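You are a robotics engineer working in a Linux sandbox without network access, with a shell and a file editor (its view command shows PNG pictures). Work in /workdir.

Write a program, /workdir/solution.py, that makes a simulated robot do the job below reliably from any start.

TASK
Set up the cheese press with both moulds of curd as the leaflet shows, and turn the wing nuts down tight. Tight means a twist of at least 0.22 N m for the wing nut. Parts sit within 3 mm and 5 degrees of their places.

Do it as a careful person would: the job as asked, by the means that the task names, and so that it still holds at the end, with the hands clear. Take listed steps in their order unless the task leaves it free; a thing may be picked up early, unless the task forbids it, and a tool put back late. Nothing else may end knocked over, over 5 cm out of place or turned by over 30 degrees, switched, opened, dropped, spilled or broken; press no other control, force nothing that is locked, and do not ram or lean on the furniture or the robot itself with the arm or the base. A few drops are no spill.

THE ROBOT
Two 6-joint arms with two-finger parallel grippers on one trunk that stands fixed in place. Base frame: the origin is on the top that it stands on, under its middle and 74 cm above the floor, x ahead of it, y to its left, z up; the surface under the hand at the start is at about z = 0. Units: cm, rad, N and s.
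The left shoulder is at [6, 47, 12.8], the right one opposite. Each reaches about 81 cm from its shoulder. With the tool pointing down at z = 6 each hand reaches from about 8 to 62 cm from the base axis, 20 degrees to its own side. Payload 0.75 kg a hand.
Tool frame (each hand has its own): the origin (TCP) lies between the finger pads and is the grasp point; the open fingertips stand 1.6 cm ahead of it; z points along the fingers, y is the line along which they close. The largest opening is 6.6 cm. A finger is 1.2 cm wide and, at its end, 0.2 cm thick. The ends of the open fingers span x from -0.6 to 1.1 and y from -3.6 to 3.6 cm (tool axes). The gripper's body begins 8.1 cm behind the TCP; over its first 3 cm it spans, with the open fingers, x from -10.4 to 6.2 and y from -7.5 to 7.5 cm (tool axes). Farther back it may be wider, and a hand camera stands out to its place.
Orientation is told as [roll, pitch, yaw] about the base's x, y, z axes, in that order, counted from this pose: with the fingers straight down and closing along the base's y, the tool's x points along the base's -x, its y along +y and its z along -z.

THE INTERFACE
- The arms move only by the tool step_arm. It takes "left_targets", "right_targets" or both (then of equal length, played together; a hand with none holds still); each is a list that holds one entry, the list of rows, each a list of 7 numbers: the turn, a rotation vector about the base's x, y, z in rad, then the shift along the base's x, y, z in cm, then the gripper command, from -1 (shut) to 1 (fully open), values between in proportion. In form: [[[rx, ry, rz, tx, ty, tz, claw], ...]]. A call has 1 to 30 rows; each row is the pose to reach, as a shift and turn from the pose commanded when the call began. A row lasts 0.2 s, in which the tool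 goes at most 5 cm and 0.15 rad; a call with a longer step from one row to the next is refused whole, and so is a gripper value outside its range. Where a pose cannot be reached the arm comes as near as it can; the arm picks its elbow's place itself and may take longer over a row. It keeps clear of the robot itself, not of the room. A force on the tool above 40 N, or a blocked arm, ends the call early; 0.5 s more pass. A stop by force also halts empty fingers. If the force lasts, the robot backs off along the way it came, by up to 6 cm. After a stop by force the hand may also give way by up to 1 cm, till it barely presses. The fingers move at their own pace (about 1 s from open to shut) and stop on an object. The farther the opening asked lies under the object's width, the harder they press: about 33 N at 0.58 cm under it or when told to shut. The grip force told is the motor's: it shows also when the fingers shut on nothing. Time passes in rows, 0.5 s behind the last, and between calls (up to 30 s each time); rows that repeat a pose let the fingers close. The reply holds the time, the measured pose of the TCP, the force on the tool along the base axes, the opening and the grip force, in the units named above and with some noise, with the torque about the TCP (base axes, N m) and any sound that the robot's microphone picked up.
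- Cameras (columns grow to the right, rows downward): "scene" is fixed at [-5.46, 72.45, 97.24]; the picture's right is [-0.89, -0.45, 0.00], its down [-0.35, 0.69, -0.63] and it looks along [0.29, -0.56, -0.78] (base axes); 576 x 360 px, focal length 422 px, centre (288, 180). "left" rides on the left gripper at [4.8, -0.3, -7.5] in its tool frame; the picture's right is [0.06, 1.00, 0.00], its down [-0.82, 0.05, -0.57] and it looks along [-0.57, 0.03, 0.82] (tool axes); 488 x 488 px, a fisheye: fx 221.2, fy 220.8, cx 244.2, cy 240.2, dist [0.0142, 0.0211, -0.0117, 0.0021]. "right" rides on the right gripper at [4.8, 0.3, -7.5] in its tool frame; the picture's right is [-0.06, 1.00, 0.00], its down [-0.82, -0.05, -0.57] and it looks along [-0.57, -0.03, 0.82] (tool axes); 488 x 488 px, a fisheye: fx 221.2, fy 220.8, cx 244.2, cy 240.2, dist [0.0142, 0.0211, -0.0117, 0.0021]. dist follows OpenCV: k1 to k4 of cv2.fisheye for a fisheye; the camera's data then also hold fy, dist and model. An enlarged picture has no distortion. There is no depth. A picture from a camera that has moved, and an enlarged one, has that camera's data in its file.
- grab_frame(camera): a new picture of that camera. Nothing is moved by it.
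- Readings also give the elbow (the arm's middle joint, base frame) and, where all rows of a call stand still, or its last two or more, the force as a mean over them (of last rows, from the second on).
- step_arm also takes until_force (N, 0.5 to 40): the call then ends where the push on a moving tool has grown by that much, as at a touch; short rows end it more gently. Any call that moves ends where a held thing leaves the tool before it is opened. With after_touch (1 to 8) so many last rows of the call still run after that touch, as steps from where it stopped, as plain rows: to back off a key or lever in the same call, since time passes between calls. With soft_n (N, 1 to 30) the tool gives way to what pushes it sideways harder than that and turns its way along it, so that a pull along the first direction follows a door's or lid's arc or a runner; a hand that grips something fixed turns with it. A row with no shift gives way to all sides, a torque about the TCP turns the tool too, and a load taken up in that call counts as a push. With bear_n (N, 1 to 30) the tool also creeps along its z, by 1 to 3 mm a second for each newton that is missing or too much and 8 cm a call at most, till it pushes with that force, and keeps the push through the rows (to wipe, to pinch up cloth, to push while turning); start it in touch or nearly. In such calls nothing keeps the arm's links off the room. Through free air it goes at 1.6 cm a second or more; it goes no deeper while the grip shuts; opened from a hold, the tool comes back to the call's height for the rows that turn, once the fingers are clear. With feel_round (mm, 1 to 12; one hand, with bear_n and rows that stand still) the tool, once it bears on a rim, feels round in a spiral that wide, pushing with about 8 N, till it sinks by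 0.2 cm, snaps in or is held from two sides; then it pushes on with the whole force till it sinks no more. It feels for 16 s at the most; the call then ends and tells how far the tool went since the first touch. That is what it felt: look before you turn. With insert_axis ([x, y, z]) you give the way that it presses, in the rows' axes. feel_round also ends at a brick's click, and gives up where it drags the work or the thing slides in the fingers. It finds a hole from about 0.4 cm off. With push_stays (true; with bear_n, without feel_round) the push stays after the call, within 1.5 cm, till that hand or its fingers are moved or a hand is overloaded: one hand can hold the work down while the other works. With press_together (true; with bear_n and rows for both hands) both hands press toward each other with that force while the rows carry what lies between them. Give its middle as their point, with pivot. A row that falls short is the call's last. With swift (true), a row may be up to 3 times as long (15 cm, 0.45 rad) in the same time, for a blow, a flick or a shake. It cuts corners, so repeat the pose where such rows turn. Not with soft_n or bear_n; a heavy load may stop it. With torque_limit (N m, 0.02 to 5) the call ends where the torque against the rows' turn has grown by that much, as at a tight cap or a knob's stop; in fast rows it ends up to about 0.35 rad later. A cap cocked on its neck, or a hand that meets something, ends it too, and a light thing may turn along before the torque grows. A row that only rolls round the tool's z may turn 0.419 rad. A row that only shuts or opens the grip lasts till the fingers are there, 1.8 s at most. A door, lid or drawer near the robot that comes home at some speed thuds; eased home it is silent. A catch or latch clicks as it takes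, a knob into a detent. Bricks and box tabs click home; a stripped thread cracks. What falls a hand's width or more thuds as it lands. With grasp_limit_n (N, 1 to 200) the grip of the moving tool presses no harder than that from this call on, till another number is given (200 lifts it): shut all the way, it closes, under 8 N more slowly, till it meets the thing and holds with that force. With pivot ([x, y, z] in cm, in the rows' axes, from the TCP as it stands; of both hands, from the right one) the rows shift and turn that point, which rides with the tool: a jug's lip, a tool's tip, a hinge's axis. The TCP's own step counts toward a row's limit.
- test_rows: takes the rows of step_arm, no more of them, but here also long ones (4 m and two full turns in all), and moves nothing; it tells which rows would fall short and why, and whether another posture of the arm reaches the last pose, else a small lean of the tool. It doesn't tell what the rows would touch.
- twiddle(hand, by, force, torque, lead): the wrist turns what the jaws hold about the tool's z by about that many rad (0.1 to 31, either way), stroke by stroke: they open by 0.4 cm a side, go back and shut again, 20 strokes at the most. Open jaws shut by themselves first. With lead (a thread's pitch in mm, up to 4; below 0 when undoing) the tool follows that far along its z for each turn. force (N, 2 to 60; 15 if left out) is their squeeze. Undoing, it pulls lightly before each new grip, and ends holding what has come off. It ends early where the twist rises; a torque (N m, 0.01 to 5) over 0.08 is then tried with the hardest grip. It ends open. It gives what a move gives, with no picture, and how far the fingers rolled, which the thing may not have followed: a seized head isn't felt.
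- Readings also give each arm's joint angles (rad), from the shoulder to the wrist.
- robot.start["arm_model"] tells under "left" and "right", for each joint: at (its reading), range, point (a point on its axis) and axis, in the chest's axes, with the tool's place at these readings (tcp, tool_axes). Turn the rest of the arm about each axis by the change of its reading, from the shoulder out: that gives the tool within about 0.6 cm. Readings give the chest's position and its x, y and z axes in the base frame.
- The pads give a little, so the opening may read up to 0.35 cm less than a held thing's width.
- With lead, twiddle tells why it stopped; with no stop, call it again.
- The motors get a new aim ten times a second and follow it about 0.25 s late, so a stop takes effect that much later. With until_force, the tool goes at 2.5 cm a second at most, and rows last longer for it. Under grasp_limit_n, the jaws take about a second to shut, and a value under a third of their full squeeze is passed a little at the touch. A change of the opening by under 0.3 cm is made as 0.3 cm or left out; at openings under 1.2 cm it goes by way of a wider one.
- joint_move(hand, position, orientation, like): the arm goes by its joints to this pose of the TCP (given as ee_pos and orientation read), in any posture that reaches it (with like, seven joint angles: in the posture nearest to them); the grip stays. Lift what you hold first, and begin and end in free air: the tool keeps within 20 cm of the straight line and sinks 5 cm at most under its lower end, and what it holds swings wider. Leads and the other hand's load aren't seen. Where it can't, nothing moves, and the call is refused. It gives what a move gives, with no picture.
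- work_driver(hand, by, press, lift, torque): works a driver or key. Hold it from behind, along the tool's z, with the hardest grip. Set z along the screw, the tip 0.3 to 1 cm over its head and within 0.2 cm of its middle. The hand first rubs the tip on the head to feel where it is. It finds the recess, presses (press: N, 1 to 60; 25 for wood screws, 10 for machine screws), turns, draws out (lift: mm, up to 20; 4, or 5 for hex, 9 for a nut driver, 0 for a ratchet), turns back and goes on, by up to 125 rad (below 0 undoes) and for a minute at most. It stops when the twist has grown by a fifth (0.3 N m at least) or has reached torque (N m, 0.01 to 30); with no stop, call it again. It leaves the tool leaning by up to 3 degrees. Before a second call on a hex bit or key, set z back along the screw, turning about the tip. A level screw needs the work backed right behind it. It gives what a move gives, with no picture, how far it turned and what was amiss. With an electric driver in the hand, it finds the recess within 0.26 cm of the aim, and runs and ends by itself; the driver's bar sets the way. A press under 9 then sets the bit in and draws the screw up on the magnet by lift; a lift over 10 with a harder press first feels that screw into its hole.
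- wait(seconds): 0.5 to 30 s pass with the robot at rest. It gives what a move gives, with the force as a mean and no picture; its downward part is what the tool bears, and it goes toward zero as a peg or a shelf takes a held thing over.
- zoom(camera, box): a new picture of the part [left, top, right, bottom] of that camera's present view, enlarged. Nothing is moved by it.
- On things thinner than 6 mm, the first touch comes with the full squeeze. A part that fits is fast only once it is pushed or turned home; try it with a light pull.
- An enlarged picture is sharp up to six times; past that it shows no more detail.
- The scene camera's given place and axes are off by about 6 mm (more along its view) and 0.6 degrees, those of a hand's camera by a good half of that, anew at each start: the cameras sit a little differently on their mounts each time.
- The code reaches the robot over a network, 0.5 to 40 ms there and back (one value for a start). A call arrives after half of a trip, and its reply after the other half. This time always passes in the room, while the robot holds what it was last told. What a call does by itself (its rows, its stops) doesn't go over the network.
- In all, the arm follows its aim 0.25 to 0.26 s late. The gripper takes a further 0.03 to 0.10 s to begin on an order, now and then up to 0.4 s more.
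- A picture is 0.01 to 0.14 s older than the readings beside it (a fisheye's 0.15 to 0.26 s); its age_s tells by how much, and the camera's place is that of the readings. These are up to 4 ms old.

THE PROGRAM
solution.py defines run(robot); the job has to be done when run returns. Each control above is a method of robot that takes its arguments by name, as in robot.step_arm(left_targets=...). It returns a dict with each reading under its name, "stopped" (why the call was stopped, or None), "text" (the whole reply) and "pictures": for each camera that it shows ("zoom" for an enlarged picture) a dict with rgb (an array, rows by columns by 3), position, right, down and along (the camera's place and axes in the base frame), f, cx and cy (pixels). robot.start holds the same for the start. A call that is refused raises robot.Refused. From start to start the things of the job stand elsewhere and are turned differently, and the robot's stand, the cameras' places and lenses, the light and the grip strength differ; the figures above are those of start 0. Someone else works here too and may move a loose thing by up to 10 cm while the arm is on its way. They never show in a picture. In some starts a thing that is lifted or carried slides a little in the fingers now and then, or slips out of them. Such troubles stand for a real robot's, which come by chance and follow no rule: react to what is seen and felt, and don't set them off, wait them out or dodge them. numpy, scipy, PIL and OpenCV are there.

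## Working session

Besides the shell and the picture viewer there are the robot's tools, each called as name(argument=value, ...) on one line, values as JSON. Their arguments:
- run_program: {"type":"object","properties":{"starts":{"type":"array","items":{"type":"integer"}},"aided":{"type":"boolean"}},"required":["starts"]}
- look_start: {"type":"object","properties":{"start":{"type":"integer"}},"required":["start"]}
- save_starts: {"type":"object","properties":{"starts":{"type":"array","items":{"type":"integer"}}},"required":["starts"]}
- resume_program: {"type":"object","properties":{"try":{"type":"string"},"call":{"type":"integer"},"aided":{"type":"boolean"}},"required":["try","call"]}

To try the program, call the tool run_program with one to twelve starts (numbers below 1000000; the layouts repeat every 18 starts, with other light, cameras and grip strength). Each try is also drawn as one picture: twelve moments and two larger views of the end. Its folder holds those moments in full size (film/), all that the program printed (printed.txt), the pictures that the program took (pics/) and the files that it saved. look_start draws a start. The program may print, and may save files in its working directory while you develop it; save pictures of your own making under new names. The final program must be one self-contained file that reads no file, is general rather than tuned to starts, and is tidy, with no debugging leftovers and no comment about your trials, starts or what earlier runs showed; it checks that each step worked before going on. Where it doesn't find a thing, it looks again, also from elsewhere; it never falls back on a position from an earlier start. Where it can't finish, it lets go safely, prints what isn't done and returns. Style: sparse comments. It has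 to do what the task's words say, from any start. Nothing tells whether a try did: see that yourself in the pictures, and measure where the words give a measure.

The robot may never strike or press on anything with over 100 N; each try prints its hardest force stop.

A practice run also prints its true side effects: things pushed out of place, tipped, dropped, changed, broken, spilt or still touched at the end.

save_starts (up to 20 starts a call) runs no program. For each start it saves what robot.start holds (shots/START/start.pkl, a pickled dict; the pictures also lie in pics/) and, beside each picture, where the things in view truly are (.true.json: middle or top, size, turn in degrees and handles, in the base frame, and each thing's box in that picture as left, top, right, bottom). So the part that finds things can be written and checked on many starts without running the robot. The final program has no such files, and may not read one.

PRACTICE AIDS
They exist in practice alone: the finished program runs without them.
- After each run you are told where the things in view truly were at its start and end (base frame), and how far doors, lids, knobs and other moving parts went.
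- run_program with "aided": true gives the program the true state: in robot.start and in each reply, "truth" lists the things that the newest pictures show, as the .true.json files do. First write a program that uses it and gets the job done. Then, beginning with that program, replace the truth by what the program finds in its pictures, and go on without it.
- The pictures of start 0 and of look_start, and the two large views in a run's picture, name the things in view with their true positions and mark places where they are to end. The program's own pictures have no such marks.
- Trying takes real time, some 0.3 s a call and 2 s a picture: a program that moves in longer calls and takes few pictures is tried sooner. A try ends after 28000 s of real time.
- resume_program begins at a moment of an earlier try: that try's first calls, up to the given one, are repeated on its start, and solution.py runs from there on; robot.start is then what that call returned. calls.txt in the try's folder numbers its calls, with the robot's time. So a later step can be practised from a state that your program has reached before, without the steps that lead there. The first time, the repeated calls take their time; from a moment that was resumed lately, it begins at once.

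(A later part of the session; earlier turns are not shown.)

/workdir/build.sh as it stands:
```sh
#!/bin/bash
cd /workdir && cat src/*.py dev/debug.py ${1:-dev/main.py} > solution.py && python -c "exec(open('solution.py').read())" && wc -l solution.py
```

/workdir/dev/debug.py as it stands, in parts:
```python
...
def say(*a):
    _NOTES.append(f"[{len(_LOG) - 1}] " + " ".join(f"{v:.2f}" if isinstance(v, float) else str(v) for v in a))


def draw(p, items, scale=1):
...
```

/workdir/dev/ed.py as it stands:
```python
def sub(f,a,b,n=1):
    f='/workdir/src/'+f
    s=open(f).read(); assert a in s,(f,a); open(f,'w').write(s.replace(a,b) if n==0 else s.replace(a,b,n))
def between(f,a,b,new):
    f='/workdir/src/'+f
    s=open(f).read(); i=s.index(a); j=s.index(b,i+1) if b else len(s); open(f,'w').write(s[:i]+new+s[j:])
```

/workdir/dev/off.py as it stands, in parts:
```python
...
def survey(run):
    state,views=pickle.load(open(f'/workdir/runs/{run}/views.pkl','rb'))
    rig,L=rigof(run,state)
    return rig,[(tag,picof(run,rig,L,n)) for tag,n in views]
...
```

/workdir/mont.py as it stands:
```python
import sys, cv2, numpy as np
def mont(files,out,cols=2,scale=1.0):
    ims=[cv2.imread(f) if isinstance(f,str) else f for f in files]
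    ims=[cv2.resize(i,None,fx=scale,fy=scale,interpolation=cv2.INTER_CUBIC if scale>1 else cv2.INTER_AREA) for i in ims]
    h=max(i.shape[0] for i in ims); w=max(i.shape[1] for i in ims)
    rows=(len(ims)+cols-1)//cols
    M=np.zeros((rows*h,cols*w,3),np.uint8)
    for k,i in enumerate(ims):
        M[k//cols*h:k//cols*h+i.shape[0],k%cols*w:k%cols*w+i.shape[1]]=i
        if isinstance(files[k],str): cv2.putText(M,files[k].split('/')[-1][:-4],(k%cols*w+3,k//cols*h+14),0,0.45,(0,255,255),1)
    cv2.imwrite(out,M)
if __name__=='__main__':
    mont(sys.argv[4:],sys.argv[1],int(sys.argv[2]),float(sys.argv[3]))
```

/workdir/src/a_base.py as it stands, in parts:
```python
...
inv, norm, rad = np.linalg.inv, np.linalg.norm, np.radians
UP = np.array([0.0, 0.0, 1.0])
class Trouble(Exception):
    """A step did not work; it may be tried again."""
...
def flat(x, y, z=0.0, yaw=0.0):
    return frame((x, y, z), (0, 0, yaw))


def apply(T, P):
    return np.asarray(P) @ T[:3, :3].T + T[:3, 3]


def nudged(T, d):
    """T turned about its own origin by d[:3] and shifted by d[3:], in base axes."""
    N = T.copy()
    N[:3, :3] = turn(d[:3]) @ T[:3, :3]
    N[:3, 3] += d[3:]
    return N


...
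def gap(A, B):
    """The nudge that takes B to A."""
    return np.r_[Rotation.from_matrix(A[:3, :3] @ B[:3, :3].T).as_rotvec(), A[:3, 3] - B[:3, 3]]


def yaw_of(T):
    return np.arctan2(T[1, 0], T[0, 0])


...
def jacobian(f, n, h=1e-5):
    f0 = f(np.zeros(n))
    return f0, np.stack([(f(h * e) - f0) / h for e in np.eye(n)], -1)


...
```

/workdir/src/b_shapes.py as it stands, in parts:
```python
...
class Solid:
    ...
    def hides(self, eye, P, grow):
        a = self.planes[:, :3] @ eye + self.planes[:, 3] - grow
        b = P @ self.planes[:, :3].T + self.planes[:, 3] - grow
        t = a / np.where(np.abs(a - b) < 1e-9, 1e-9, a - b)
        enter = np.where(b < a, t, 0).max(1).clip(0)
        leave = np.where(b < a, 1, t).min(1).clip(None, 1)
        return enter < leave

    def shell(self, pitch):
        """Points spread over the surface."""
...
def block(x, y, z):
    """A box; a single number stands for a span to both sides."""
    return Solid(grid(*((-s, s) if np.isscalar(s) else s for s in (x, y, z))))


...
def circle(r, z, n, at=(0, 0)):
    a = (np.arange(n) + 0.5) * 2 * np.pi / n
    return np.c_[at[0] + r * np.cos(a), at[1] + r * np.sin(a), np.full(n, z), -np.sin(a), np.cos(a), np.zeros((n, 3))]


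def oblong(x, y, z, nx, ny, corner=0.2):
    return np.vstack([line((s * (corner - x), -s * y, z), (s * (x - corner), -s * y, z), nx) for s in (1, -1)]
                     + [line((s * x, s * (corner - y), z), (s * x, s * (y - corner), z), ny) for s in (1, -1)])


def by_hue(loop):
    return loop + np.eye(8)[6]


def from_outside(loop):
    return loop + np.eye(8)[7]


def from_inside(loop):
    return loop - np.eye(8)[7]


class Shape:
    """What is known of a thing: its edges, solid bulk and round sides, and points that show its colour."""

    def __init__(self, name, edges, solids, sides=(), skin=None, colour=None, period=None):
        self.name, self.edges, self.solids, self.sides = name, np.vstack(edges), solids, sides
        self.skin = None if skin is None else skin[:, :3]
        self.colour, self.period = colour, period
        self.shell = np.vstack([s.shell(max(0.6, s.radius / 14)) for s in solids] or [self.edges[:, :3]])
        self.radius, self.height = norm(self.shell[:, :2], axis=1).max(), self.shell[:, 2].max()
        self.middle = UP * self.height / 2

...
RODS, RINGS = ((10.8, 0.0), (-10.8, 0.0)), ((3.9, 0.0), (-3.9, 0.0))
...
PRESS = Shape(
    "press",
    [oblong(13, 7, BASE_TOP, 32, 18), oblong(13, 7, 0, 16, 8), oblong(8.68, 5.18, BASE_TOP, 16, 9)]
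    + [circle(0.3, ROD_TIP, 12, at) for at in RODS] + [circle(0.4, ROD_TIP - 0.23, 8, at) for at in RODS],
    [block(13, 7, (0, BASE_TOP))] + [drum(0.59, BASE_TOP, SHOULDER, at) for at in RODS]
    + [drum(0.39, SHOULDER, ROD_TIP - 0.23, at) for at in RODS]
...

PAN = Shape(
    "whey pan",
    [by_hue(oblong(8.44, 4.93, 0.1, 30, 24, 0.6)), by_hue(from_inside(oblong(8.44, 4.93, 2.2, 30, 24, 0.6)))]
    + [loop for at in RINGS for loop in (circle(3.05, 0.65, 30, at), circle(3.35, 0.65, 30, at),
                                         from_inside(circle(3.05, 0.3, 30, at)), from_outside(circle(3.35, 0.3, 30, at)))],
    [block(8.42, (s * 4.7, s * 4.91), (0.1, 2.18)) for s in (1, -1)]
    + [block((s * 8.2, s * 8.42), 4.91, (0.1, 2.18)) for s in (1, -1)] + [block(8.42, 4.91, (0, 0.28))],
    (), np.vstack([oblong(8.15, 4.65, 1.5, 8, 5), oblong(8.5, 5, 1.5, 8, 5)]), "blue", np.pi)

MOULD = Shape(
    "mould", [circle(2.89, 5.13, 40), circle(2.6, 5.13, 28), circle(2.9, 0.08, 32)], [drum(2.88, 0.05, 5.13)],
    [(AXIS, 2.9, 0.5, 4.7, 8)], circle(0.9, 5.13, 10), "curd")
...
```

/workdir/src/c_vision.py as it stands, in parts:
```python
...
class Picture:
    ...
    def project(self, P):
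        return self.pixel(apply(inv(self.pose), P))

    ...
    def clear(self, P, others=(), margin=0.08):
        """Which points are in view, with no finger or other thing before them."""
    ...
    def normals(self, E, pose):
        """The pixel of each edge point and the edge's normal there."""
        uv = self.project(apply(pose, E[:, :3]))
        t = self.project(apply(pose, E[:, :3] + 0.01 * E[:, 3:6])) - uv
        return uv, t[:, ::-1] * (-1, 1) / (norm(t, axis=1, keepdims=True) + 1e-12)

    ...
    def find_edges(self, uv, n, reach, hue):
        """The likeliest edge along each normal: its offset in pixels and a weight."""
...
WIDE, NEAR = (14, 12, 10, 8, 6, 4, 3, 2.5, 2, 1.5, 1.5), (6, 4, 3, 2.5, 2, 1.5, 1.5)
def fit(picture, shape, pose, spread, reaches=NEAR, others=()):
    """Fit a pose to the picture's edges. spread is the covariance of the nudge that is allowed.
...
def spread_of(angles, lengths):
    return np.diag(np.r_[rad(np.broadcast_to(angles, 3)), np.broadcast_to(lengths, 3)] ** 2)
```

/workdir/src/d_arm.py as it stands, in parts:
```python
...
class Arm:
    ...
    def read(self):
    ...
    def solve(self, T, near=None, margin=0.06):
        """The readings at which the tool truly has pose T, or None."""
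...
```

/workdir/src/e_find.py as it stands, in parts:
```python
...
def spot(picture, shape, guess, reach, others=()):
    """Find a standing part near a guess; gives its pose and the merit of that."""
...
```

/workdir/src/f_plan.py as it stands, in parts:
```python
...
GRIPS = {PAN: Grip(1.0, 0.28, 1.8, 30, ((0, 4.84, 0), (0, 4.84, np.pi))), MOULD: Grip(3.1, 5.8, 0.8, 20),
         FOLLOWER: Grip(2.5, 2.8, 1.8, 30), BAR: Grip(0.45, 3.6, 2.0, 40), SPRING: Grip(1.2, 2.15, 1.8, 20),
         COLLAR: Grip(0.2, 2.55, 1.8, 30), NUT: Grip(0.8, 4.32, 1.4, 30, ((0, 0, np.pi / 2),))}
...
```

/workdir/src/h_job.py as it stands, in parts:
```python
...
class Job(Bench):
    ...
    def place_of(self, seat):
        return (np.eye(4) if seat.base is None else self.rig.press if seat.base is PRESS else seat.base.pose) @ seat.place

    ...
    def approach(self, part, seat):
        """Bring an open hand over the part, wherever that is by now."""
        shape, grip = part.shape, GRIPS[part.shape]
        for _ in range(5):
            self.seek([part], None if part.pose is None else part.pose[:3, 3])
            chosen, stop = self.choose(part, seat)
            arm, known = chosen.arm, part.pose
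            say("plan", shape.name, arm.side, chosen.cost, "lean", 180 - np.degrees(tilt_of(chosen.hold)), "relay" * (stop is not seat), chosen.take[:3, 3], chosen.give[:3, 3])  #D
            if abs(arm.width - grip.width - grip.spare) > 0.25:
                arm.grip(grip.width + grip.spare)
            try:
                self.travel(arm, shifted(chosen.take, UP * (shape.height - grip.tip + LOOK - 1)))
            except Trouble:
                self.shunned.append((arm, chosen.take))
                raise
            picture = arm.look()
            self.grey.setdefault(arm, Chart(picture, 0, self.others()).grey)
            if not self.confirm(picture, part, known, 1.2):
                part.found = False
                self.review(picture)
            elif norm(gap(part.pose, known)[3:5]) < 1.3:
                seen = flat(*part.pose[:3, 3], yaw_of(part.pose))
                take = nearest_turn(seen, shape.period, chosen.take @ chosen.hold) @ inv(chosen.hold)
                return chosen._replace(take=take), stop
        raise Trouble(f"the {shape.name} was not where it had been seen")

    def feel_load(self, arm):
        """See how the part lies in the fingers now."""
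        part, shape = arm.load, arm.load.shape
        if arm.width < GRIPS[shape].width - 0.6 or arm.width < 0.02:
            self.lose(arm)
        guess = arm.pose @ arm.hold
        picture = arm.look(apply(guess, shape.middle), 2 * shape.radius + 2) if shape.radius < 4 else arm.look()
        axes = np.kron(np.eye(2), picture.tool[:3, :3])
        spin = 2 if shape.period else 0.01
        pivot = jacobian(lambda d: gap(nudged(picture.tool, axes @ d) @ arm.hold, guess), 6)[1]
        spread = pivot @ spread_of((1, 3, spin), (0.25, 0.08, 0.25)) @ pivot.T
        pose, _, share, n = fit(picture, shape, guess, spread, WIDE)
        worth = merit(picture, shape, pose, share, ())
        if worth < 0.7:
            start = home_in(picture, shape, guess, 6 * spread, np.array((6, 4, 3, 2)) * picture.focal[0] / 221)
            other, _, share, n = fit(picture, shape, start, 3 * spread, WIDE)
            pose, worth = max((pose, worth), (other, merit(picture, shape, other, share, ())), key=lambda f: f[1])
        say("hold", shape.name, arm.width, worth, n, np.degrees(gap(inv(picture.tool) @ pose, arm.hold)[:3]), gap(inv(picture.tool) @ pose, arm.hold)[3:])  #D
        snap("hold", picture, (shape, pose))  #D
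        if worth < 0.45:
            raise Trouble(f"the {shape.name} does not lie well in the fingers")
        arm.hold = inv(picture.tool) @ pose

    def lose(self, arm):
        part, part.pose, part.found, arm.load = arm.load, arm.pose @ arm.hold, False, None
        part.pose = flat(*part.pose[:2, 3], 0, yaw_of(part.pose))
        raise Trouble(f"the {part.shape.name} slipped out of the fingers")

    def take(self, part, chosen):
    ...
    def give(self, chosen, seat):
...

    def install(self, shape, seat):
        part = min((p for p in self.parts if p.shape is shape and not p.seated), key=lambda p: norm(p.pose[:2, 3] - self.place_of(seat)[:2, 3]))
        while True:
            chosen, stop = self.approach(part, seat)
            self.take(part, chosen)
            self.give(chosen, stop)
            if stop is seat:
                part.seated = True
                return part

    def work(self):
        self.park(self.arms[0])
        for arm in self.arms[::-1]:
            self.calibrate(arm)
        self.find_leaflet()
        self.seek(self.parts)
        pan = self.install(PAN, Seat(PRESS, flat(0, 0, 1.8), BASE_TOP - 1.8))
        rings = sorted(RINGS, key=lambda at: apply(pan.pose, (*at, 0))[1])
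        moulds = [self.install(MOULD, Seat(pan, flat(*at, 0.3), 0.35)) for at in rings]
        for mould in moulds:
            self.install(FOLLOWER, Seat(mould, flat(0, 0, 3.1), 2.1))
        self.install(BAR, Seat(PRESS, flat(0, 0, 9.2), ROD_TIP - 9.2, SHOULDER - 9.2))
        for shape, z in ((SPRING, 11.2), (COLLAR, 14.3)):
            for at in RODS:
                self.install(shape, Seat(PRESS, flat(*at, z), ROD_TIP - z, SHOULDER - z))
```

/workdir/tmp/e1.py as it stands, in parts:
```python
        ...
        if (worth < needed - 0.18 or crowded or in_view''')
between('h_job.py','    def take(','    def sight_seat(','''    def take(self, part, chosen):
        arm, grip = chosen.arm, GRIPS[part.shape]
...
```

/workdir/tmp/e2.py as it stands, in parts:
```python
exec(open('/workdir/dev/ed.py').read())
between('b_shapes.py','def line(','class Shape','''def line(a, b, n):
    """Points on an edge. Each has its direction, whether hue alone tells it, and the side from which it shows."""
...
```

```bash
cd /workdir && tail -5 runs/013_start0/notes.txt; cat > dev/t17.py <<'E'
exec(open('/workdir/dev/off.py').read())
rig,views=survey('013_start0')
print([(t,p.n,p.dist is None) for t,p in views])
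guess=flat(8.8,17.0,0,rad(61))
poses={}
for t,p in views:
    if t not in poses:
        pose,_=spot(p,PAN,guess,1.0); poses[t]=fit(p,PAN,pose,spread_of((.5,.5,1),(.2,.2,.1)))[0]; print(t,poses[t][:3,3])
ims=[draw(p,[(PAN,poses[t])]) for t,p in views if p.dist is None]
ims=ims[:12]
cv2.imwrite('tmp/a.png',np.vstack([np.hstack([cv2.resize(i,(480,480)) for i in ims[k:k+4]]) for k in (0,4,8)]))
E
python dev/t17.py
```

```text
[24] confirm wing nut [43.78 13.18  0.04] 153.22 0.46 0.41
[79] [[ 0.47 -0.89  0.01  9.24]
 [ 0.89  0.47  0.   17.33]
 [-0.    0.    1.   -0.51]
 [ 0.    0.    0.    1.  ]]
[(0, 26, False), (0, 27, True), (0, 28, True), (0, 29, True), (0, 30, True), (0, 31, True), (0, 32, True), (7, 34, False), (7, 35, True), (7, 36, True), (7, 37, True), (7, 38, True), (7, 39, True), (7, 40, True), (14, 42, False), (14, 43, True), (14, 44, True), (14, 45, True), (14, 46, True), (14, 47, True), (20, 49, False), (20, 50, True), (20, 51, True), (20, 52, True), (20, 53, True), (20, 54, True), (20, 55, True), (27, 58, False), (27, 59, True), (27, 60, True), (27, 61, True), (27, 62, True), (27, 63, True), (27, 64, True), (34, 66, False), (34, 67, True), (34, 68, True), (34, 69, True), (34, 70, True), (34, 71, True), (40, 73, False), (40, 74, True), (40, 75, True), (40, 76, True), (40, 77, True), (40, 78, True), (40, 79, True)]
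0 [ 9.21 17.33  0.11]
7 [ 9.27 17.34 -0.17]
14 [ 9.3  17.25  0.09]
20 [ 9.3  17.38  0.13]
27 [ 9.16 17.27 -0.32]
34 [ 9.07 17.21 -0.1 ]
40 [ 9.27 17.18  0.24]
```

View /workdir/tmp/a.png

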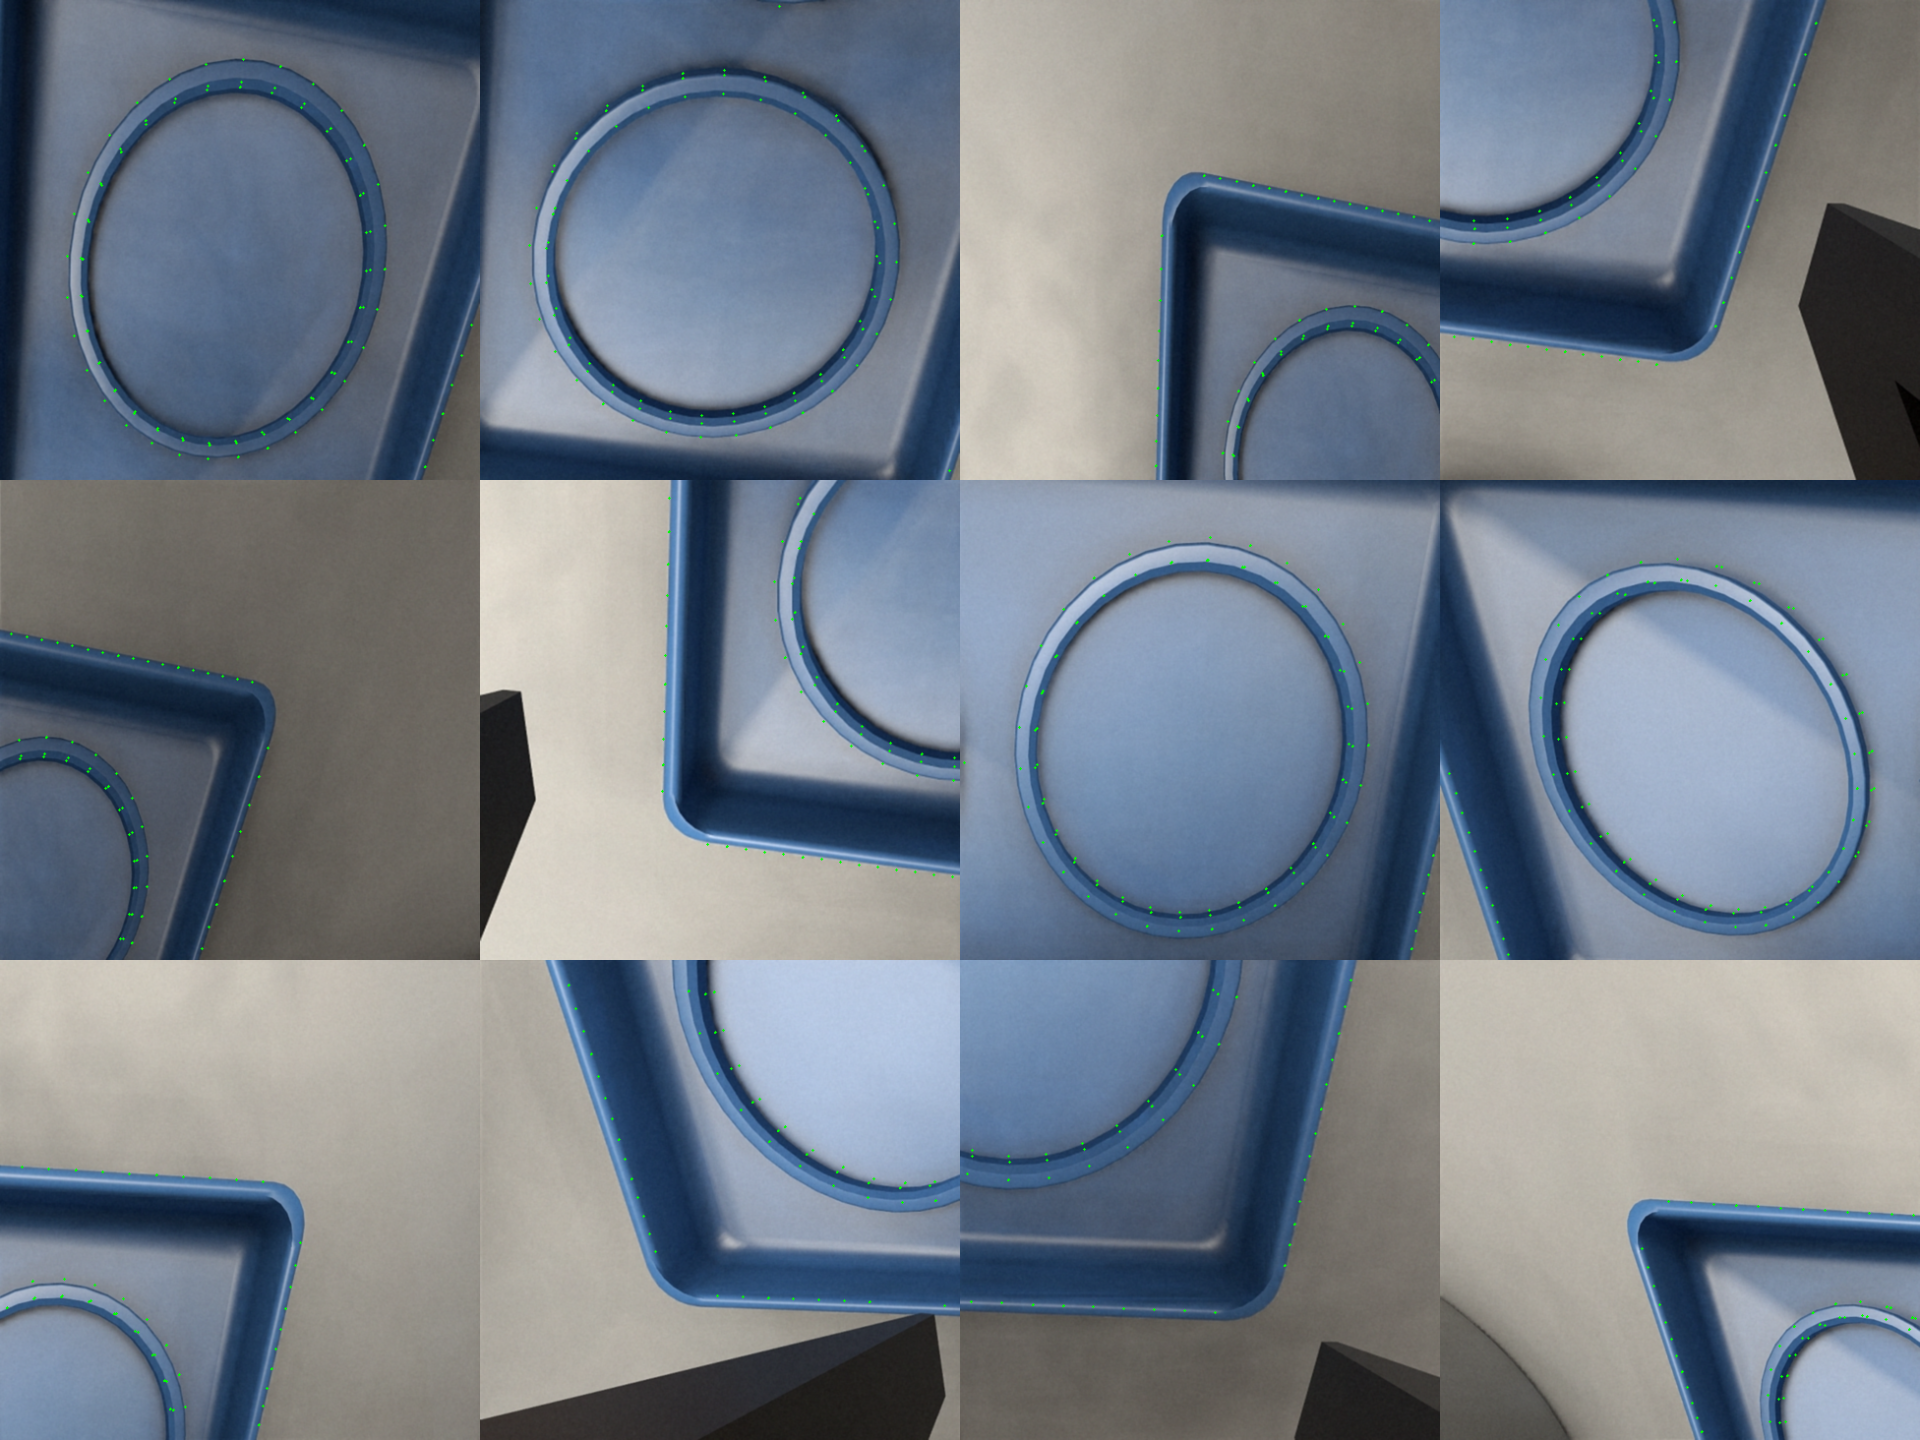

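```bash
cd /workdir && cat > dev/t18.py <<'E'
exec(open('/workdir/dev/off.py').read())
np.set_printoptions(precision=3)
rig,views=survey('013_start0')
def build(g):
    bx,by,bz,rx,ry,rz,rf,zf,ri,zt,ro,off,rof=g
    R=((off,0),(-off,0))
    return np.vstack([by_hue(from_outside(oblong(bx,by,bz,30,24,.8))),by_hue(from_inside(oblong(rx,ry,rz,40,30,.8)))]+[l for at in R for l in (circle(rf,zf,48,at),circle(ri,zt,48,at),circle(ro,zt,48,at),from_outside(circle(rof,zf,48,at)))])
g=np.array([8.44,4.93,.1,8.44,4.93,2.25,2.97,.3,3.1,.55,3.32,3.9,3.32]);g0=g.copy()
tags=sorted(set(t for t,p in views)); poses={t:flat(9.25,17.3,0,rad(62)) for t in tags}
for t,p in views:
    if p.dist is not None: poses[t]=fit(p,PAN,poses[t],spread_of((.2,.2,1),(.2,.2,.03)),WIDE[4:])[0]
Z=[(t,p) for t,p in views if p.dist is None]
for it,reach in enumerate((8,7,6,5,4,4,3,3,3,2.5,2.5)):
    E0=build(g); obs=[]
    for t,p in Z:
        eye=apply(inv(poses[t]),p.pose[:3,3]); ok=E0[:,7]*np.sum(np.cross(E0[:,3:6],UP)*(eye-E0[:,:3]),1)>=0
        for s in PAN.solids[:4]: ok&=~s.hides(eye,E0[:,:3],-.03)|(E0[:,6]>0)
        ok&=p.clear(apply(poses[t],E0[:,:3]),[(rig.press,PRESS.solids)])
        if ok.sum()<5: continue
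        uv,n=p.normals(E0[ok],poses[t]); o,w=p.find_edges(uv,n,reach,E0[ok,6]>0); obs.append((t,p,ok,n,(uv*n).sum(1)+o,w))
    def f(x):
        E=build(g+x[:13]); r=[]
        for t,p,ok,n,y,w in obs:
            k=13+6*tags.index(t); r.append(np.sqrt(w)*((p.project(apply(nudged(poses[t],x[k:k+6]),E[ok,:3]))*n).sum(1)-y))
        return np.concatenate(r)
    r,J=jacobian(f,13+6*len(tags)); x=np.zeros(J.shape[1])
    sp=np.r_[[.1]*13,np.tile([.002,.002,.1,1,1,.012],len(tags))]
    dev=np.r_[g-g0,np.concatenate([gap(poses[t],flat(9.25,17.3,0,rad(62))) for t in tags])]
    for _ in range(6):
        w=1/(1+((r+J@x)/(.3*reach))**2)**1.5/(.4*reach)**2
        x=-np.linalg.solve(J.T@(J*w[:,None])+np.diag(sp**-2),J.T@(w*r)+dev/sp**2)
    g=g+x[:13]
    for i,t in enumerate(tags): poses[t]=nudged(poses[t],x[13+6*i:19+6*i])
    print(g,np.median(np.abs(r+J@x)))
for t in tags: print(poses[t][:3,3],np.degrees(gap(poses[t],flat(0,0,0,rad(62)))[:3]))
S=Shape('x',[build(g)],PAN.solids[:4])
ims=[draw(p,[(S,poses[t])],2) for t,p in Z]
cv2.imwrite('tmp/a.png',np.hstack([cv2.resize(ims[i],(900,900)) for i in (1,7)]))
E
python dev/t18.py
```

```text
[8.379 4.93  0.111 8.463 4.969 2.199 2.971 0.313 3.085 0.691 3.336 3.892 3.323] 0.9322949192109651
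[8.355 5.005 0.116 8.501 4.998 2.108 2.976 0.246 3.085 0.787 3.328 3.906 3.345] 0.4427303509901943
[8.348 4.93  0.118 8.506 5.001 2.097 2.975 0.249 3.085 0.796 3.325 3.908 3.35 ] 0.36701063836635134
[8.345 4.93  0.118 8.507 5.002 2.094 2.974 0.254 3.086 0.794 3.325 3.908 3.352] 0.35087505911383093
[8.342 4.93  0.119 8.508 5.002 2.092 2.973 0.262 3.086 0.794 3.324 3.908 3.354] 0.32951741911868637
[8.341 4.93  0.119 8.507 5.001 2.093 2.971 0.27  3.085 0.796 3.323 3.907 3.354] 0.3278020017765414
[8.336 4.93  0.12  8.508 5.001 2.093 2.97  0.282 3.085 0.798 3.32  3.906 3.355] 0.30302888230407465
[8.334 4.93  0.12  8.507 5.001 2.095 2.969 0.29  3.085 0.8   3.317 3.905 3.355] 0.29873468941938863
[8.332 4.93  0.12  8.506 5.    2.096 2.968 0.295 3.085 0.801 3.316 3.904 3.354] 0.29333564615976326
[8.329 4.93  0.121 8.504 4.999 2.1   2.966 0.304 3.085 0.802 3.313 3.904 3.354] 0.2737627383601553
[8.327 4.93  0.121 8.503 4.999 2.103 2.966 0.309 3.084 0.803 3.312 3.903 3.354] 0.26352264405388487
[ 9.258 17.339 -0.024] [ 0.12  -0.137  0.216]
[ 9.315 17.239  0.023] [ 0.073 -0.054  0.315]
[ 9.272 17.214  0.038] [ 0.071 -0.056  0.287]
[ 9.31  17.345 -0.035] [ 0.16  -0.117  0.232]
[ 9.195 17.335 -0.   ] [ 0.263 -0.123  0.192]
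[ 9.2   17.274 -0.015] [ 0.103 -0.039 -0.177]
[ 9.318 17.221  0.015] [ 0.191 -0.13   0.12 ]
```

View /workdir/tmp/a.png

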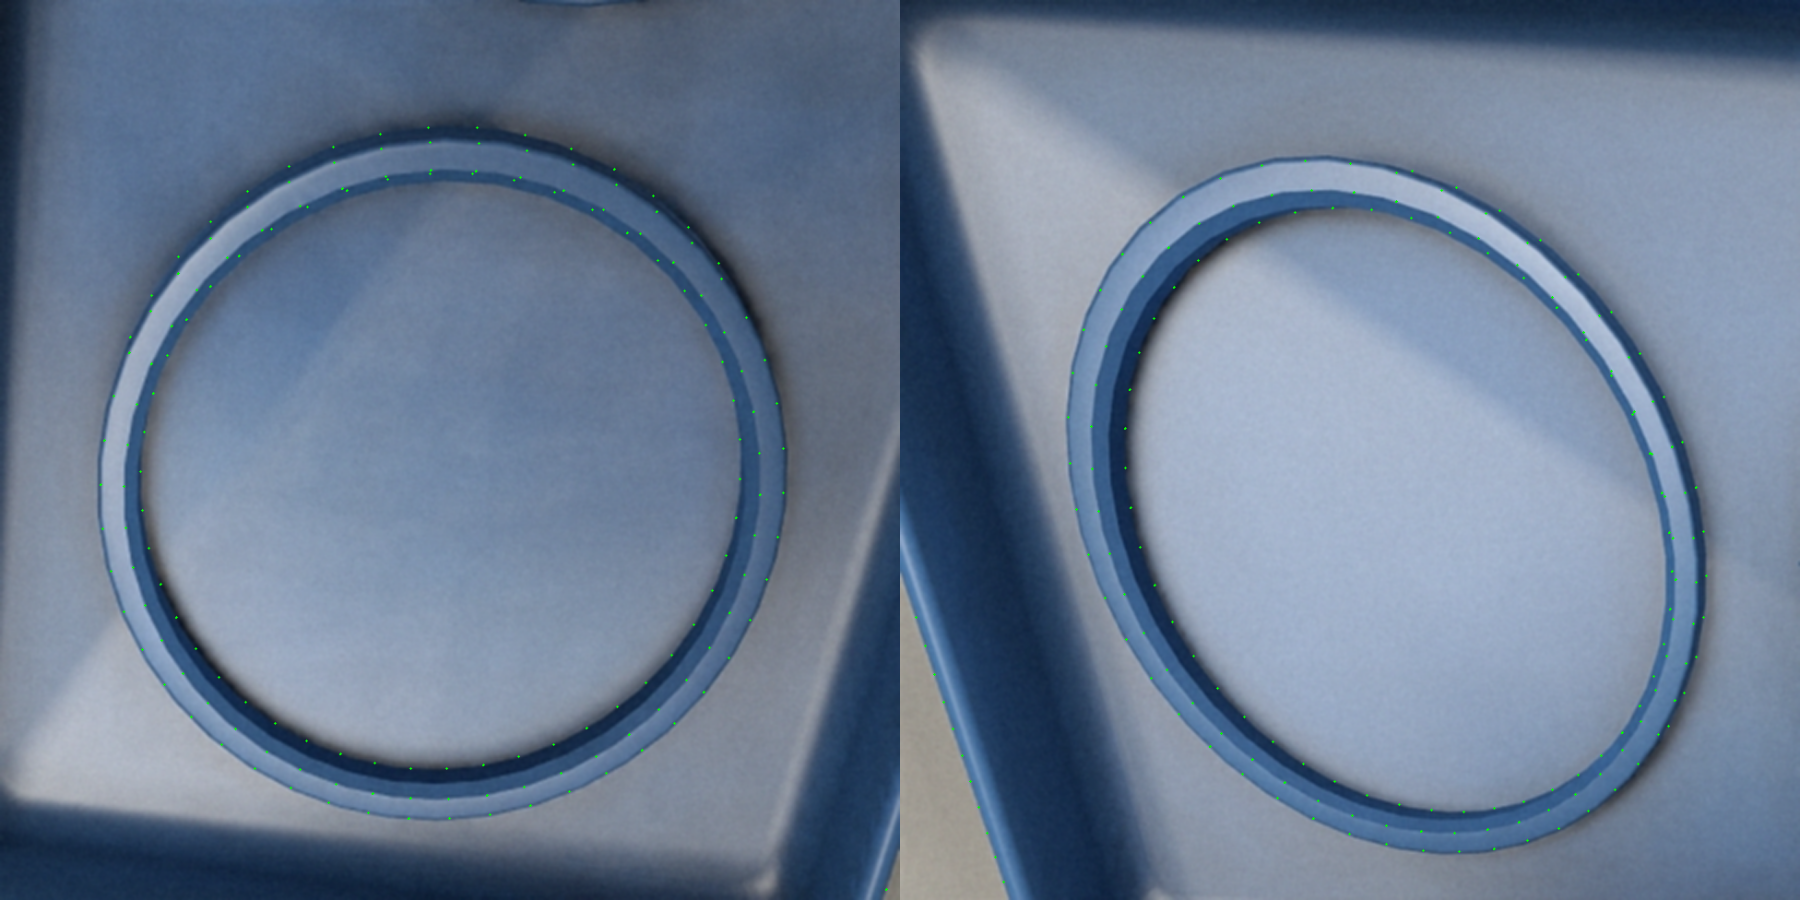

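```bash
cd /workdir && cat > tmp/e3.py <<'E'
exec(open('/workdir/dev/ed.py').read())
between('b_shapes.py','PAN = Shape','MOULD = ','''PAN = Shape(
    "whey pan",
    [by_hue(oblong(8.43, 4.93, 0.25, 30, 24, 0.8)), by_hue(from_inside(oblong(8.5, 5, 2.1, 36, 28, 0.8)))]
    + [loop for at in RINGS for loop in (
        circle(3.085, 0.8, 24, at), circle(3.32, 0.8, 36, at), from_outside(circle(3.35, 0.3, 30, at)),
        from_inside(circle(2.98, 0.3, 36, at)), from_outside(circle(2.99, 0.7, 36, at)))],
    [block(8.48, (s * 4.72, s * 4.98), (0.3, 2.1)) for s in (1, -1)]
    + [block((s * 8.22, s * 8.48), 4.98, (0.3, 2.1)) for s in (1, -1)] + [block(8.42, 4.92, (0, 0.28))],
    (), np.vstack([oblong(8.15, 4.65, 1.5, 8, 5), oblong(8.55, 5.05, 1.5, 8, 5)]), "blue", np.pi, height=2.4)

''')
sub('b_shapes.py','colour=None, period=None):','colour=None, period=None, height=0):')
sub('b_shapes.py','self.shell[:, 2].max()','max(height, self.shell[:, 2].max())')
sub('h_job.py','flat(*at, 0.3), 0.35)','flat(*at, 0.3), 0.5)')
sub('h_job.py','seen = flat(*part.pose[:3, 3], yaw_of(part.pose))','seen = flat(*part.pose[:2, 3], np.clip(part.pose[2, 3], -0.15, 0.15), yaw_of(part.pose))')
between('h_job.py','    def install(','    def work(','''    def install(self, shape, seat):
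        part = min((p for p in self.parts if p.shape is shape and not p.seated), key=lambda p: norm(p.pose[:2, 3] - self.place_of(seat)[:2, 3]))
        for attempt in range(5):
            try:
                chosen, stop = self.approach(part, seat)
                self.take(part, chosen)
                self.give(chosen, stop)
            except Trouble as trouble:
                say("trouble", trouble)  #D
                for arm in self.arms:
                    if arm.load is not None and arm.width < max(0.02, GRIPS[shape].width - 0.6):
                        self.lose(arm)
                    elif arm.load is not None:
                        raise
                continue
            if stop is seat:
                part.seated = True
                return part
        raise Trouble(f"the {shape.name} could not be put in its place")

''')
sub('h_job.py','''        raise Trouble(f"the {part.shape.name} slipped out of the fingers")
''','')
sub('h_job.py','''            self.lose(arm)
        guess''','''            raise Trouble(f"the {shape.name} slipped out of the fingers")
        guess''')
E
python tmp/e3.py; python dev/t16.py PAN | sed 's/np.float64//g'; ./build.sh
```

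```text
free z -0.3518481863487978 0.26585891400399114
('x', (0.25)) 690 dr,dz [-0.346 -0.163] wt 0.46 mad px 0.70
('x', (2.1)) 3745 dr,dz [-0.049  0.012] wt 0.99 mad px 0.33
('y', (0.25)) 120 dr,dz [-0.177 -0.029] wt 0.83 mad px 0.57
('y', (2.1)) 2974 dr,dz [-0.099  0.029] wt 1.00 mad px 0.40
((2.98), (0.3)) 3469 dr,dz [-0.057  0.25 ] wt 0.99 mad px 0.40
((2.99), (0.7)) 2220 dr,dz [ 0.017 -0.139] wt 0.98 mad px 0.56
((3.08), (0.8)) 3701 dr,dz [0.017 0.007] wt 0.99 mad px 0.68
((3.09), (0.8)) 77 dr,dz [0.033 0.108] wt 1.00 mad px 0.39
((3.32), (0.8)) 5665 dr,dz [-0.069 -0.005] wt 0.96 mad px 0.59
((3.35), (0.3)) 1787 dr,dz [-0.054  0.04 ] wt 0.96 mad px 0.45
1436 solution.py
```

run_program(starts=[0], aided=true)

```text
start 0: the program ran to its end; ended at 657 s after 557 calls; force stops 0; side effects: none; picture: runs/014_start0/film.png
truly, at the start (base frame, cm): whey pan middle [8.5, 16.8, 1.2], turned -119.0 degrees; press bar middle [39.6, -27.9, 1.0], turned -117.0 degrees; cheese mould middle [40.9, 9.5, 2.6], turned -82.0 degrees; follower middle [32.0, 40.7, 2.0], turned -88.0 degrees; press spring middle [15.0, -23.0, 1.5], turned -104.0 degrees; spring collar middle [7.4, -18.5, 0.5], turned -107.0 degrees; cheese mould middle [26.7, 29.3, 2.6], turned -77.0 degrees; follower middle [21.6, 46.3, 2.0], turned -92.0 degrees; press spring middle [24.3, -23.1, 1.5], turned -100.0 degrees; spring collar middle [25.7, -32.0, 0.5], turned -130.0 degrees; wing nut middle [14.4, -35.8, 1.3], turned -85.0 degrees; wing nut middle [20.9, -42.4, 1.3], turned -88.0 degrees; leaflet middle [50.7, 38.3, 13.3], turned -96.0 degrees; water jug middle [63.0, -50.0, 10.5], turned -75.0 degrees
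truly, at the end (base frame, cm): whey pan middle [24.9, 0.1, 3.0], turned -90.0 degrees; press bar middle [25.0, -0.1, 10.2], turned -90.0 degrees; cheese mould middle [24.9, -3.7, 4.8], turned -50.0 degrees; follower middle [24.8, -3.7, 7.2], turned -161.0 degrees; press spring middle [25.0, 10.8, 12.7], turned 86.0 degrees; spring collar middle [25.0, -10.8, 14.8], turned -105.0 degrees; cheese mould middle [24.8, 4.0, 4.8], turned -7.0 degrees; follower middle [24.8, 4.0, 7.2], turned -37.0 degrees; press spring middle [25.0, -10.8, 12.7], turned -83.0 degrees; spring collar middle [25.0, 10.8, 14.8], turned 37.0 degrees; wing nut middle [14.4, -35.8, 1.3], turned -85.0 degrees; wing nut middle [20.9, -42.4, 1.3], turned -88.0 degrees; leaflet middle [50.7, 38.3, 13.3], turned -96.0 degrees
```

```bash
cd /workdir && grep -v "settle\|  down" runs/014_start0/notes.txt | tail -n +28 | cut -c1-330
```

```text
[68] confirm collar [  8.04 -18.18   0.08] 90.00 0.92 0.95
[68] plan whey pan left 3.07 lean 0.00  [ 4.48 18.75  2.05] [20.69 -0.03  4.46]
[73] confirm whey pan [ 9.04 16.96 -0.14] 61.15 0.86 0.86
[79] take [ 0.04 -0.03  0.16]
[82] hold whey pan 0.23 0.80 136 [-0.94  0.15 -0.13] [-0.01  0.06 -0.19]
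[88] hold whey pan 0.23 0.79 137 [ 0.49  0.31 -0.15] [ 0.   -0.01  0.04]
[89] seat press 1.00 15 [ 0.05  0.   -0.  ]
[96] entry 0.58 [-0.69 -0.3  -0.11] [ 0.03 -0.09  0.56] [-0.4  1.7  4.2]
[97] entry 0.58 [-0.47 -0.23 -0.11] [ 0.02 -0.06  0.37] [-0.8  2.6  5.9]
[103] placed whey pan 0.83 122 [ 0.79 -0.15 -0.1 ] [ 0.05  0.11 -0.21] [25.65  0.29  1.96]
[103] plan mould left 1.46 lean 0.00  [41.46  9.55  4.87] [25.8  -3.79  7.02]
[109] confirm mould [41.43  9.88  0.09] 90.00 0.84 0.86
[114] take [ 0.07 -0.07  0.12]
[117] hold mould 5.71 0.77 93 [ 0.05 -0.14 -0.07] [ 0.    0.03 -0.02]
[121] hold mould 5.71 0.78 93 [ 0.02 -0.   -0.02] [ 0. -0. -0.]
[122] seat whey pan 0.81 183 [-0.01 -0.06  0.05]
[123]  close 0.80 49 [ 0.02 -0.01  0.01]
[130] entry 0.50 [-0.02  0.17  0.02] [-0.03  0.04  0.49] [ 0.  -0.7  0.1]
[131] entry 0.50 [0.63 0.41 0.03] [-0.09  0.22 -0.06] [-2.2  4.4 -0.4]
[137] placed mould 0.80 91 [-0.24  0.15 -0.  ] [-0.02  0.02  0.1 ] [25.57 -3.47  2.3 ]
[137] plan mould left 1.51 lean 0.00  [27.18 29.48  4.76] [25.77  4.37  7.02]
[142] confirm mould [27.09 29.55  0.07] 90.00 0.90 0.86
[148] take [-0.1   0.03  0.05]
[151] hold mould 5.68 0.78 88 [ 0.03 -0.77 -0.02] [-0.18  0.03 -0.11]
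[155] hold mould 5.68 0.80 93 [-0.01 -0.02 -0.03] [-0.  0.  0.]
[156] seat whey pan 0.84 127 [-0.12  0.11 -0.02]
[157]  close 0.75 44 [-0.    0.    0.02]
[162] entry 0.50 [1.35 0.06 0.37] [-0.04  0.12 -0.01] [-0.4  2.   6.1]
[168] placed mould 0.78 79 [-1.08  0.44  0.  ] [-0.04  0.02  0.06] [25.48  4.36  2.24]
[168] plan follower left 3.03 lean 0.00  [32.45 40.88  4.43] [25.63 -3.73  9.55]
[174] confirm follower [32.3  41.02  0.25] 45.00 0.81 0.86
[180] take [-0.04 -0.08 -0.03]
[183] hold follower 2.64 0.87 63 [-0.06 -0.19 -0.07] [ 0.05  0.03 -0.06]
[187] hold follower 2.64 0.84 61 [ 0.1   0.09 -0.05] [ 0.   -0.    0.01]
[188] seat mould 0.85 47 [-0.05 -0.05 -0.06]
[189]  close 1.00 47 [-0.    0.03 -0.02]
[199] entry 2.10 [0.13 0.68 0.63] [-0.08 -0.21  2.25] [-0.2 -0.1  0.1]
[200] entry 2.10 [0.6  0.78 0.62] [-0.1  -0.11  1.88] [-1.4  2.  -0.1]
[210] placed follower 0.89 36 [-0.49 -0.63 -0.  ] [0.01 0.03 0.1 ] [25.39 -3.32  5.3 ]
[210] plan follower left 2.87 lean 0.00  [21.87 46.45  4.32] [25.6   4.57  9.5 ]
[215] confirm follower [21.81 46.47  0.19] 90.00 0.81 0.88
[224] take [-0.04 -0.01 -0.  ]
[227] hold follower 2.64 0.91 59 [ 0.09 -0.74 -0.05] [-0.08  0.02 -0.1 ]
[231] hold follower 2.61 0.84 59 [0.02 0.02 0.02] [ 0. -0.  0.]
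[232] seat mould 0.85 46 [-0.05 -0.08 -0.1 ]
[233]  close 1.00 46 [-0.02 -0.01  0.07]
[241] entry 2.10 [ 1.79  1.   -0.33] [-0.1   0.18  1.13] [0.1 1.3 0.4]
[249] placed follower 0.97 37 [-1.02 -0.72  0.  ] [-0.1   0.07  0.03] [25.32  4.41  5.32]
[249] plan bar right 1.49 lean 0.00  [ 40.44 -27.4    2.1 ] [25.52  0.5  11.31]
[254] confirm bar [ 40.44 -27.46  -0.17] 63.29 0.91 0.91
[262] take [ 0.04 -0.01  0.31]
[265] hold bar 3.57 0.88 75 [-0.01 -0.7   0.19] [-0.04 -0.02  0.02]
[268] hold bar 3.57 0.87 77 [ 0.08  0.19 -0.08] [ 0.06 -0.01 -0.05]
[269] seat press 0.73 26 [-0.02  0.01  0.  ]
[272] entry 6.92 [-0.24  0.43 -0.11] [-0.05  0.07  6.62] [ 1.8  4.4 -0.4]
[279] entry 5.10 [-0.41  0.27 -0.07] [-0.02 -0.01  4.63] [ 2.7  4.1 -3.4]
[285] hold bar 3.57 0.91 77 [0.15 0.67 0.1 ] [-0.01 -0.   -0.01]
[286] seat press 0.80 25 [-0.03 -0.01  0.  ]
[290] entry 6.92 [0.17 0.19 0.09] [-0.    0.06  6.88] [-0.5  0.4 -2.1]
[291] entry 6.92 [0.3  0.19 0.07] [0.02 0.13 6.58] [-0.2 -0.1 -1.6]
[296] entry 5.10 [-0.3   0.34 -0.04] [ 0.04 -0.03  4.59] [-0.2 -0.4 -4.4]
[311] placed bar 0.89 85 [-1.54  0.21 -0.  ] [-0.07 -0.11 -0.  ] [25.5   0.06  9.13]
[311] plan spring right 1.47 lean 0.00  [ 25.23 -22.72   2.76] [ 25.73 -10.33  14.06]
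[317] confirm spring [ 25.11 -22.73  -0.15] 0.00 0.81 0.85
[324] take [-0.03 -0.05  0.12]
[327] hold spring 2.06 0.72 64 [ 0.2  -0.67 -0.02] [-0.08 -0.02 -0.13]
[330] hold spring 2.06 0.71 64 [ 0.03 -0.09 -0.01] [ 0.01  0.   -0.02]
[331] seat press 0.77 103 [0.   0.05 0.08]
[332]  close 0.96 46 [-0.02 -0.01 -0.  ]
[337] entry 4.92 [-0.71  0.29 -0.03] [-0.07 -0.08  4.44] [ 1.1  1.3 -1.5]
[349] entry 3.10 [-0.36  0.28  0.01] [0.08 0.01 3.05] [-0.8  0.9  0.3]
[350] entry 3.10 [-1.03  0.57  0.03] [ 0.06 -0.05  2.59] [-0.4 -1.  -0.2]
[362] placed spring 0.89 57 [ 1.51 -0.08  0.  ] [-0.02  0.09  0.04] [ 25.64 -10.46  10.82]
[362] plan spring right 1.24 lean 0.00 relay [ 15.63 -22.6    2.96] [11.18 -8.18  2.86]
[368] confirm spring [ 15.78 -22.63   0.11] -0.02 0.81 0.83
[373] take [ 0.01 -0.01 -0.03]
[376] hold spring 2.09 0.69 63 [ 0.65 -2.61  0.01] [-0.06 -0.03  0.02]
[380] hold spring 2.09 0.69 66 [ 0.12  0.   -0.05] [ 0.01  0.   -0.04]
[387] placed spring 0.66 70 [ 0.19 -0.06 -0.  ] [ 0.05 -0.19 -0.21] [10.88 -8.19 -0.46]
[387] plan spring left 2.34 lean 0.00  [11.07 -8.35  2.4 ] [25.57 10.84 14.06]
[393] confirm spring [10.87 -8.24 -0.1 ] -45.34 0.80 0.82
[400] take [-0.02 -0.02  0.26]
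[403] hold spring 2.06 0.71 64 [-0.16 -2.64 -0.03] [-0.06  0.05 -0.09]
[406] hold spring 2.06 0.71 65 [-0.64 -4.64 -0.03] [-0.26  0.03  0.1 ]
[407] seat press 0.72 112 [-0.02 -0.03  0.01]
[408]  close 0.98 59 [0.01 0.03 0.07]
[412] entry 4.92 [0.24 0.26 1.02] [0.06 0.04 4.47] [0.6 0.1 0.1]
[424] entry 3.10 [0.42 0.47 0.  ] [0.02 0.04 3.07] [ 0.3 -0.8  5.7]
[425] entry 3.10 [0.45 0.48 0.  ] [0.02 0.04 3.07] [-0.2  0.   9.4]
[427] felt  stopped in row 2 (left hand): it sank and bears again, or is held from two sides; the commanded pose is now the measured one [ 0.07 -0.05 -0.44] [-0.1 -0.4  4. ]
[433] placed spring 0.69 45 [-0.82  0.38  0.  ] [-0.03  0.03 -0.12] [25.49 11.04 10.7 ]
[433] plan collar right 1.42 lean 0.00  [  8.1  -17.94   1.95] [ 25.67 -10.31  16.16]
[440] confirm collar [  8.12 -18.16  -0.06] 90.00 0.92 0.91
[445] take [ 0.06 -0.03 -0.07]
[448] hold collar 2.38 0.86 50 [-0.4   1.41 -0.03] [ 0.11 -0.02 -0.06]
[451] hold collar 2.38 0.83 50 [-0.44 -0.26  0.  ] [ 0.  0. -0.]
[452] seat press 0.81 99 [ 0.01  0.08 -0.08]
[453]  close 0.87 38 [-0.01 -0.01  0.06]
[463] entry 1.82 [ 0.4  -0.1   0.58] [ 0.01 -0.05  1.45] [-0.7 -0.8  1.9]
[472] placed collar 0.96 54 [-1.92  1.93  0.  ] [-0.06  0.02  0.08] [ 25.54 -10.53  14.42]
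[472] plan collar right 1.22 lean 0.00 relay [ 26.56 -31.64   1.99] [10.76 -8.06  1.86]
[478] confirm collar [ 26.48 -31.72   0.06] 0.00 0.92 0.82
[486] take [-0.15 -0.05  0.02]
[489] hold collar 2.41 0.80 52 [-0.22  0.61  0.05] [-0.14 -0.02 -0.1 ]
[491] trouble the right hand was stopped on its way
[494] confirm collar [ 24.49 -26.93  -0.29] 104.04 0.88 0.96
[494] plan collar right 1.27 lean 0.00 relay [ 24.65 -26.77   1.57] [10.76 -8.06  1.86]
[498] confirm collar [ 24.66 -26.76   0.06] 104.03 0.92 0.85
[506] take [-0.02 -0.02  0.07]
[509] hold collar 2.41 0.82 50 [-0.41  1.05 -0.07] [ 0.   -0.02 -0.01]
[513] hold collar 2.41 0.86 52 [ 0.43 -0.13  0.01] [ 0.02  0.01 -0.05]
[520] placed collar 0.78 59 [ 0.35 -0.18  0.  ] [-0.12 -0.16 -0.02] [10.84 -8.14 -0.03]
[520] plan collar left 2.24 lean 0.00  [11.02 -8.31  1.83] [25.57 10.84 16.16]
[528] confirm collar [10.93 -8.22 -0.15] -163.50 0.84 0.82
[534] take [ 0.01 -0.15  0.27]
[537] hold collar 2.46 0.83 59 [ 0.38  1.39 -0.04] [ 0.19  0.04 -0.07]
[540] hold collar 2.46 0.82 59 [ 0.13  0.27 -0.01] [ 0.03 -0.01 -0.06]
[541] seat press 0.78 112 [-0.03  0.02 -0.01]
[542]  close 0.96 49 [ 0.04 -0.01  0.08]
[547] entry 1.82 [-0.5  -0.28 -0.11] [-0.03  0.01  1.84] [0.6 0.3 0.7]
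[548] entry 1.82 [-0.01 -0.   -0.1 ] [-0.01  0.    1.45] [-0.2  1.3  0.1]
[557] placed collar 0.89 55 [ 1.36  1.45 -0.  ] [-0.04  0.08  0.12] [25.37 11.19 14.47]
```

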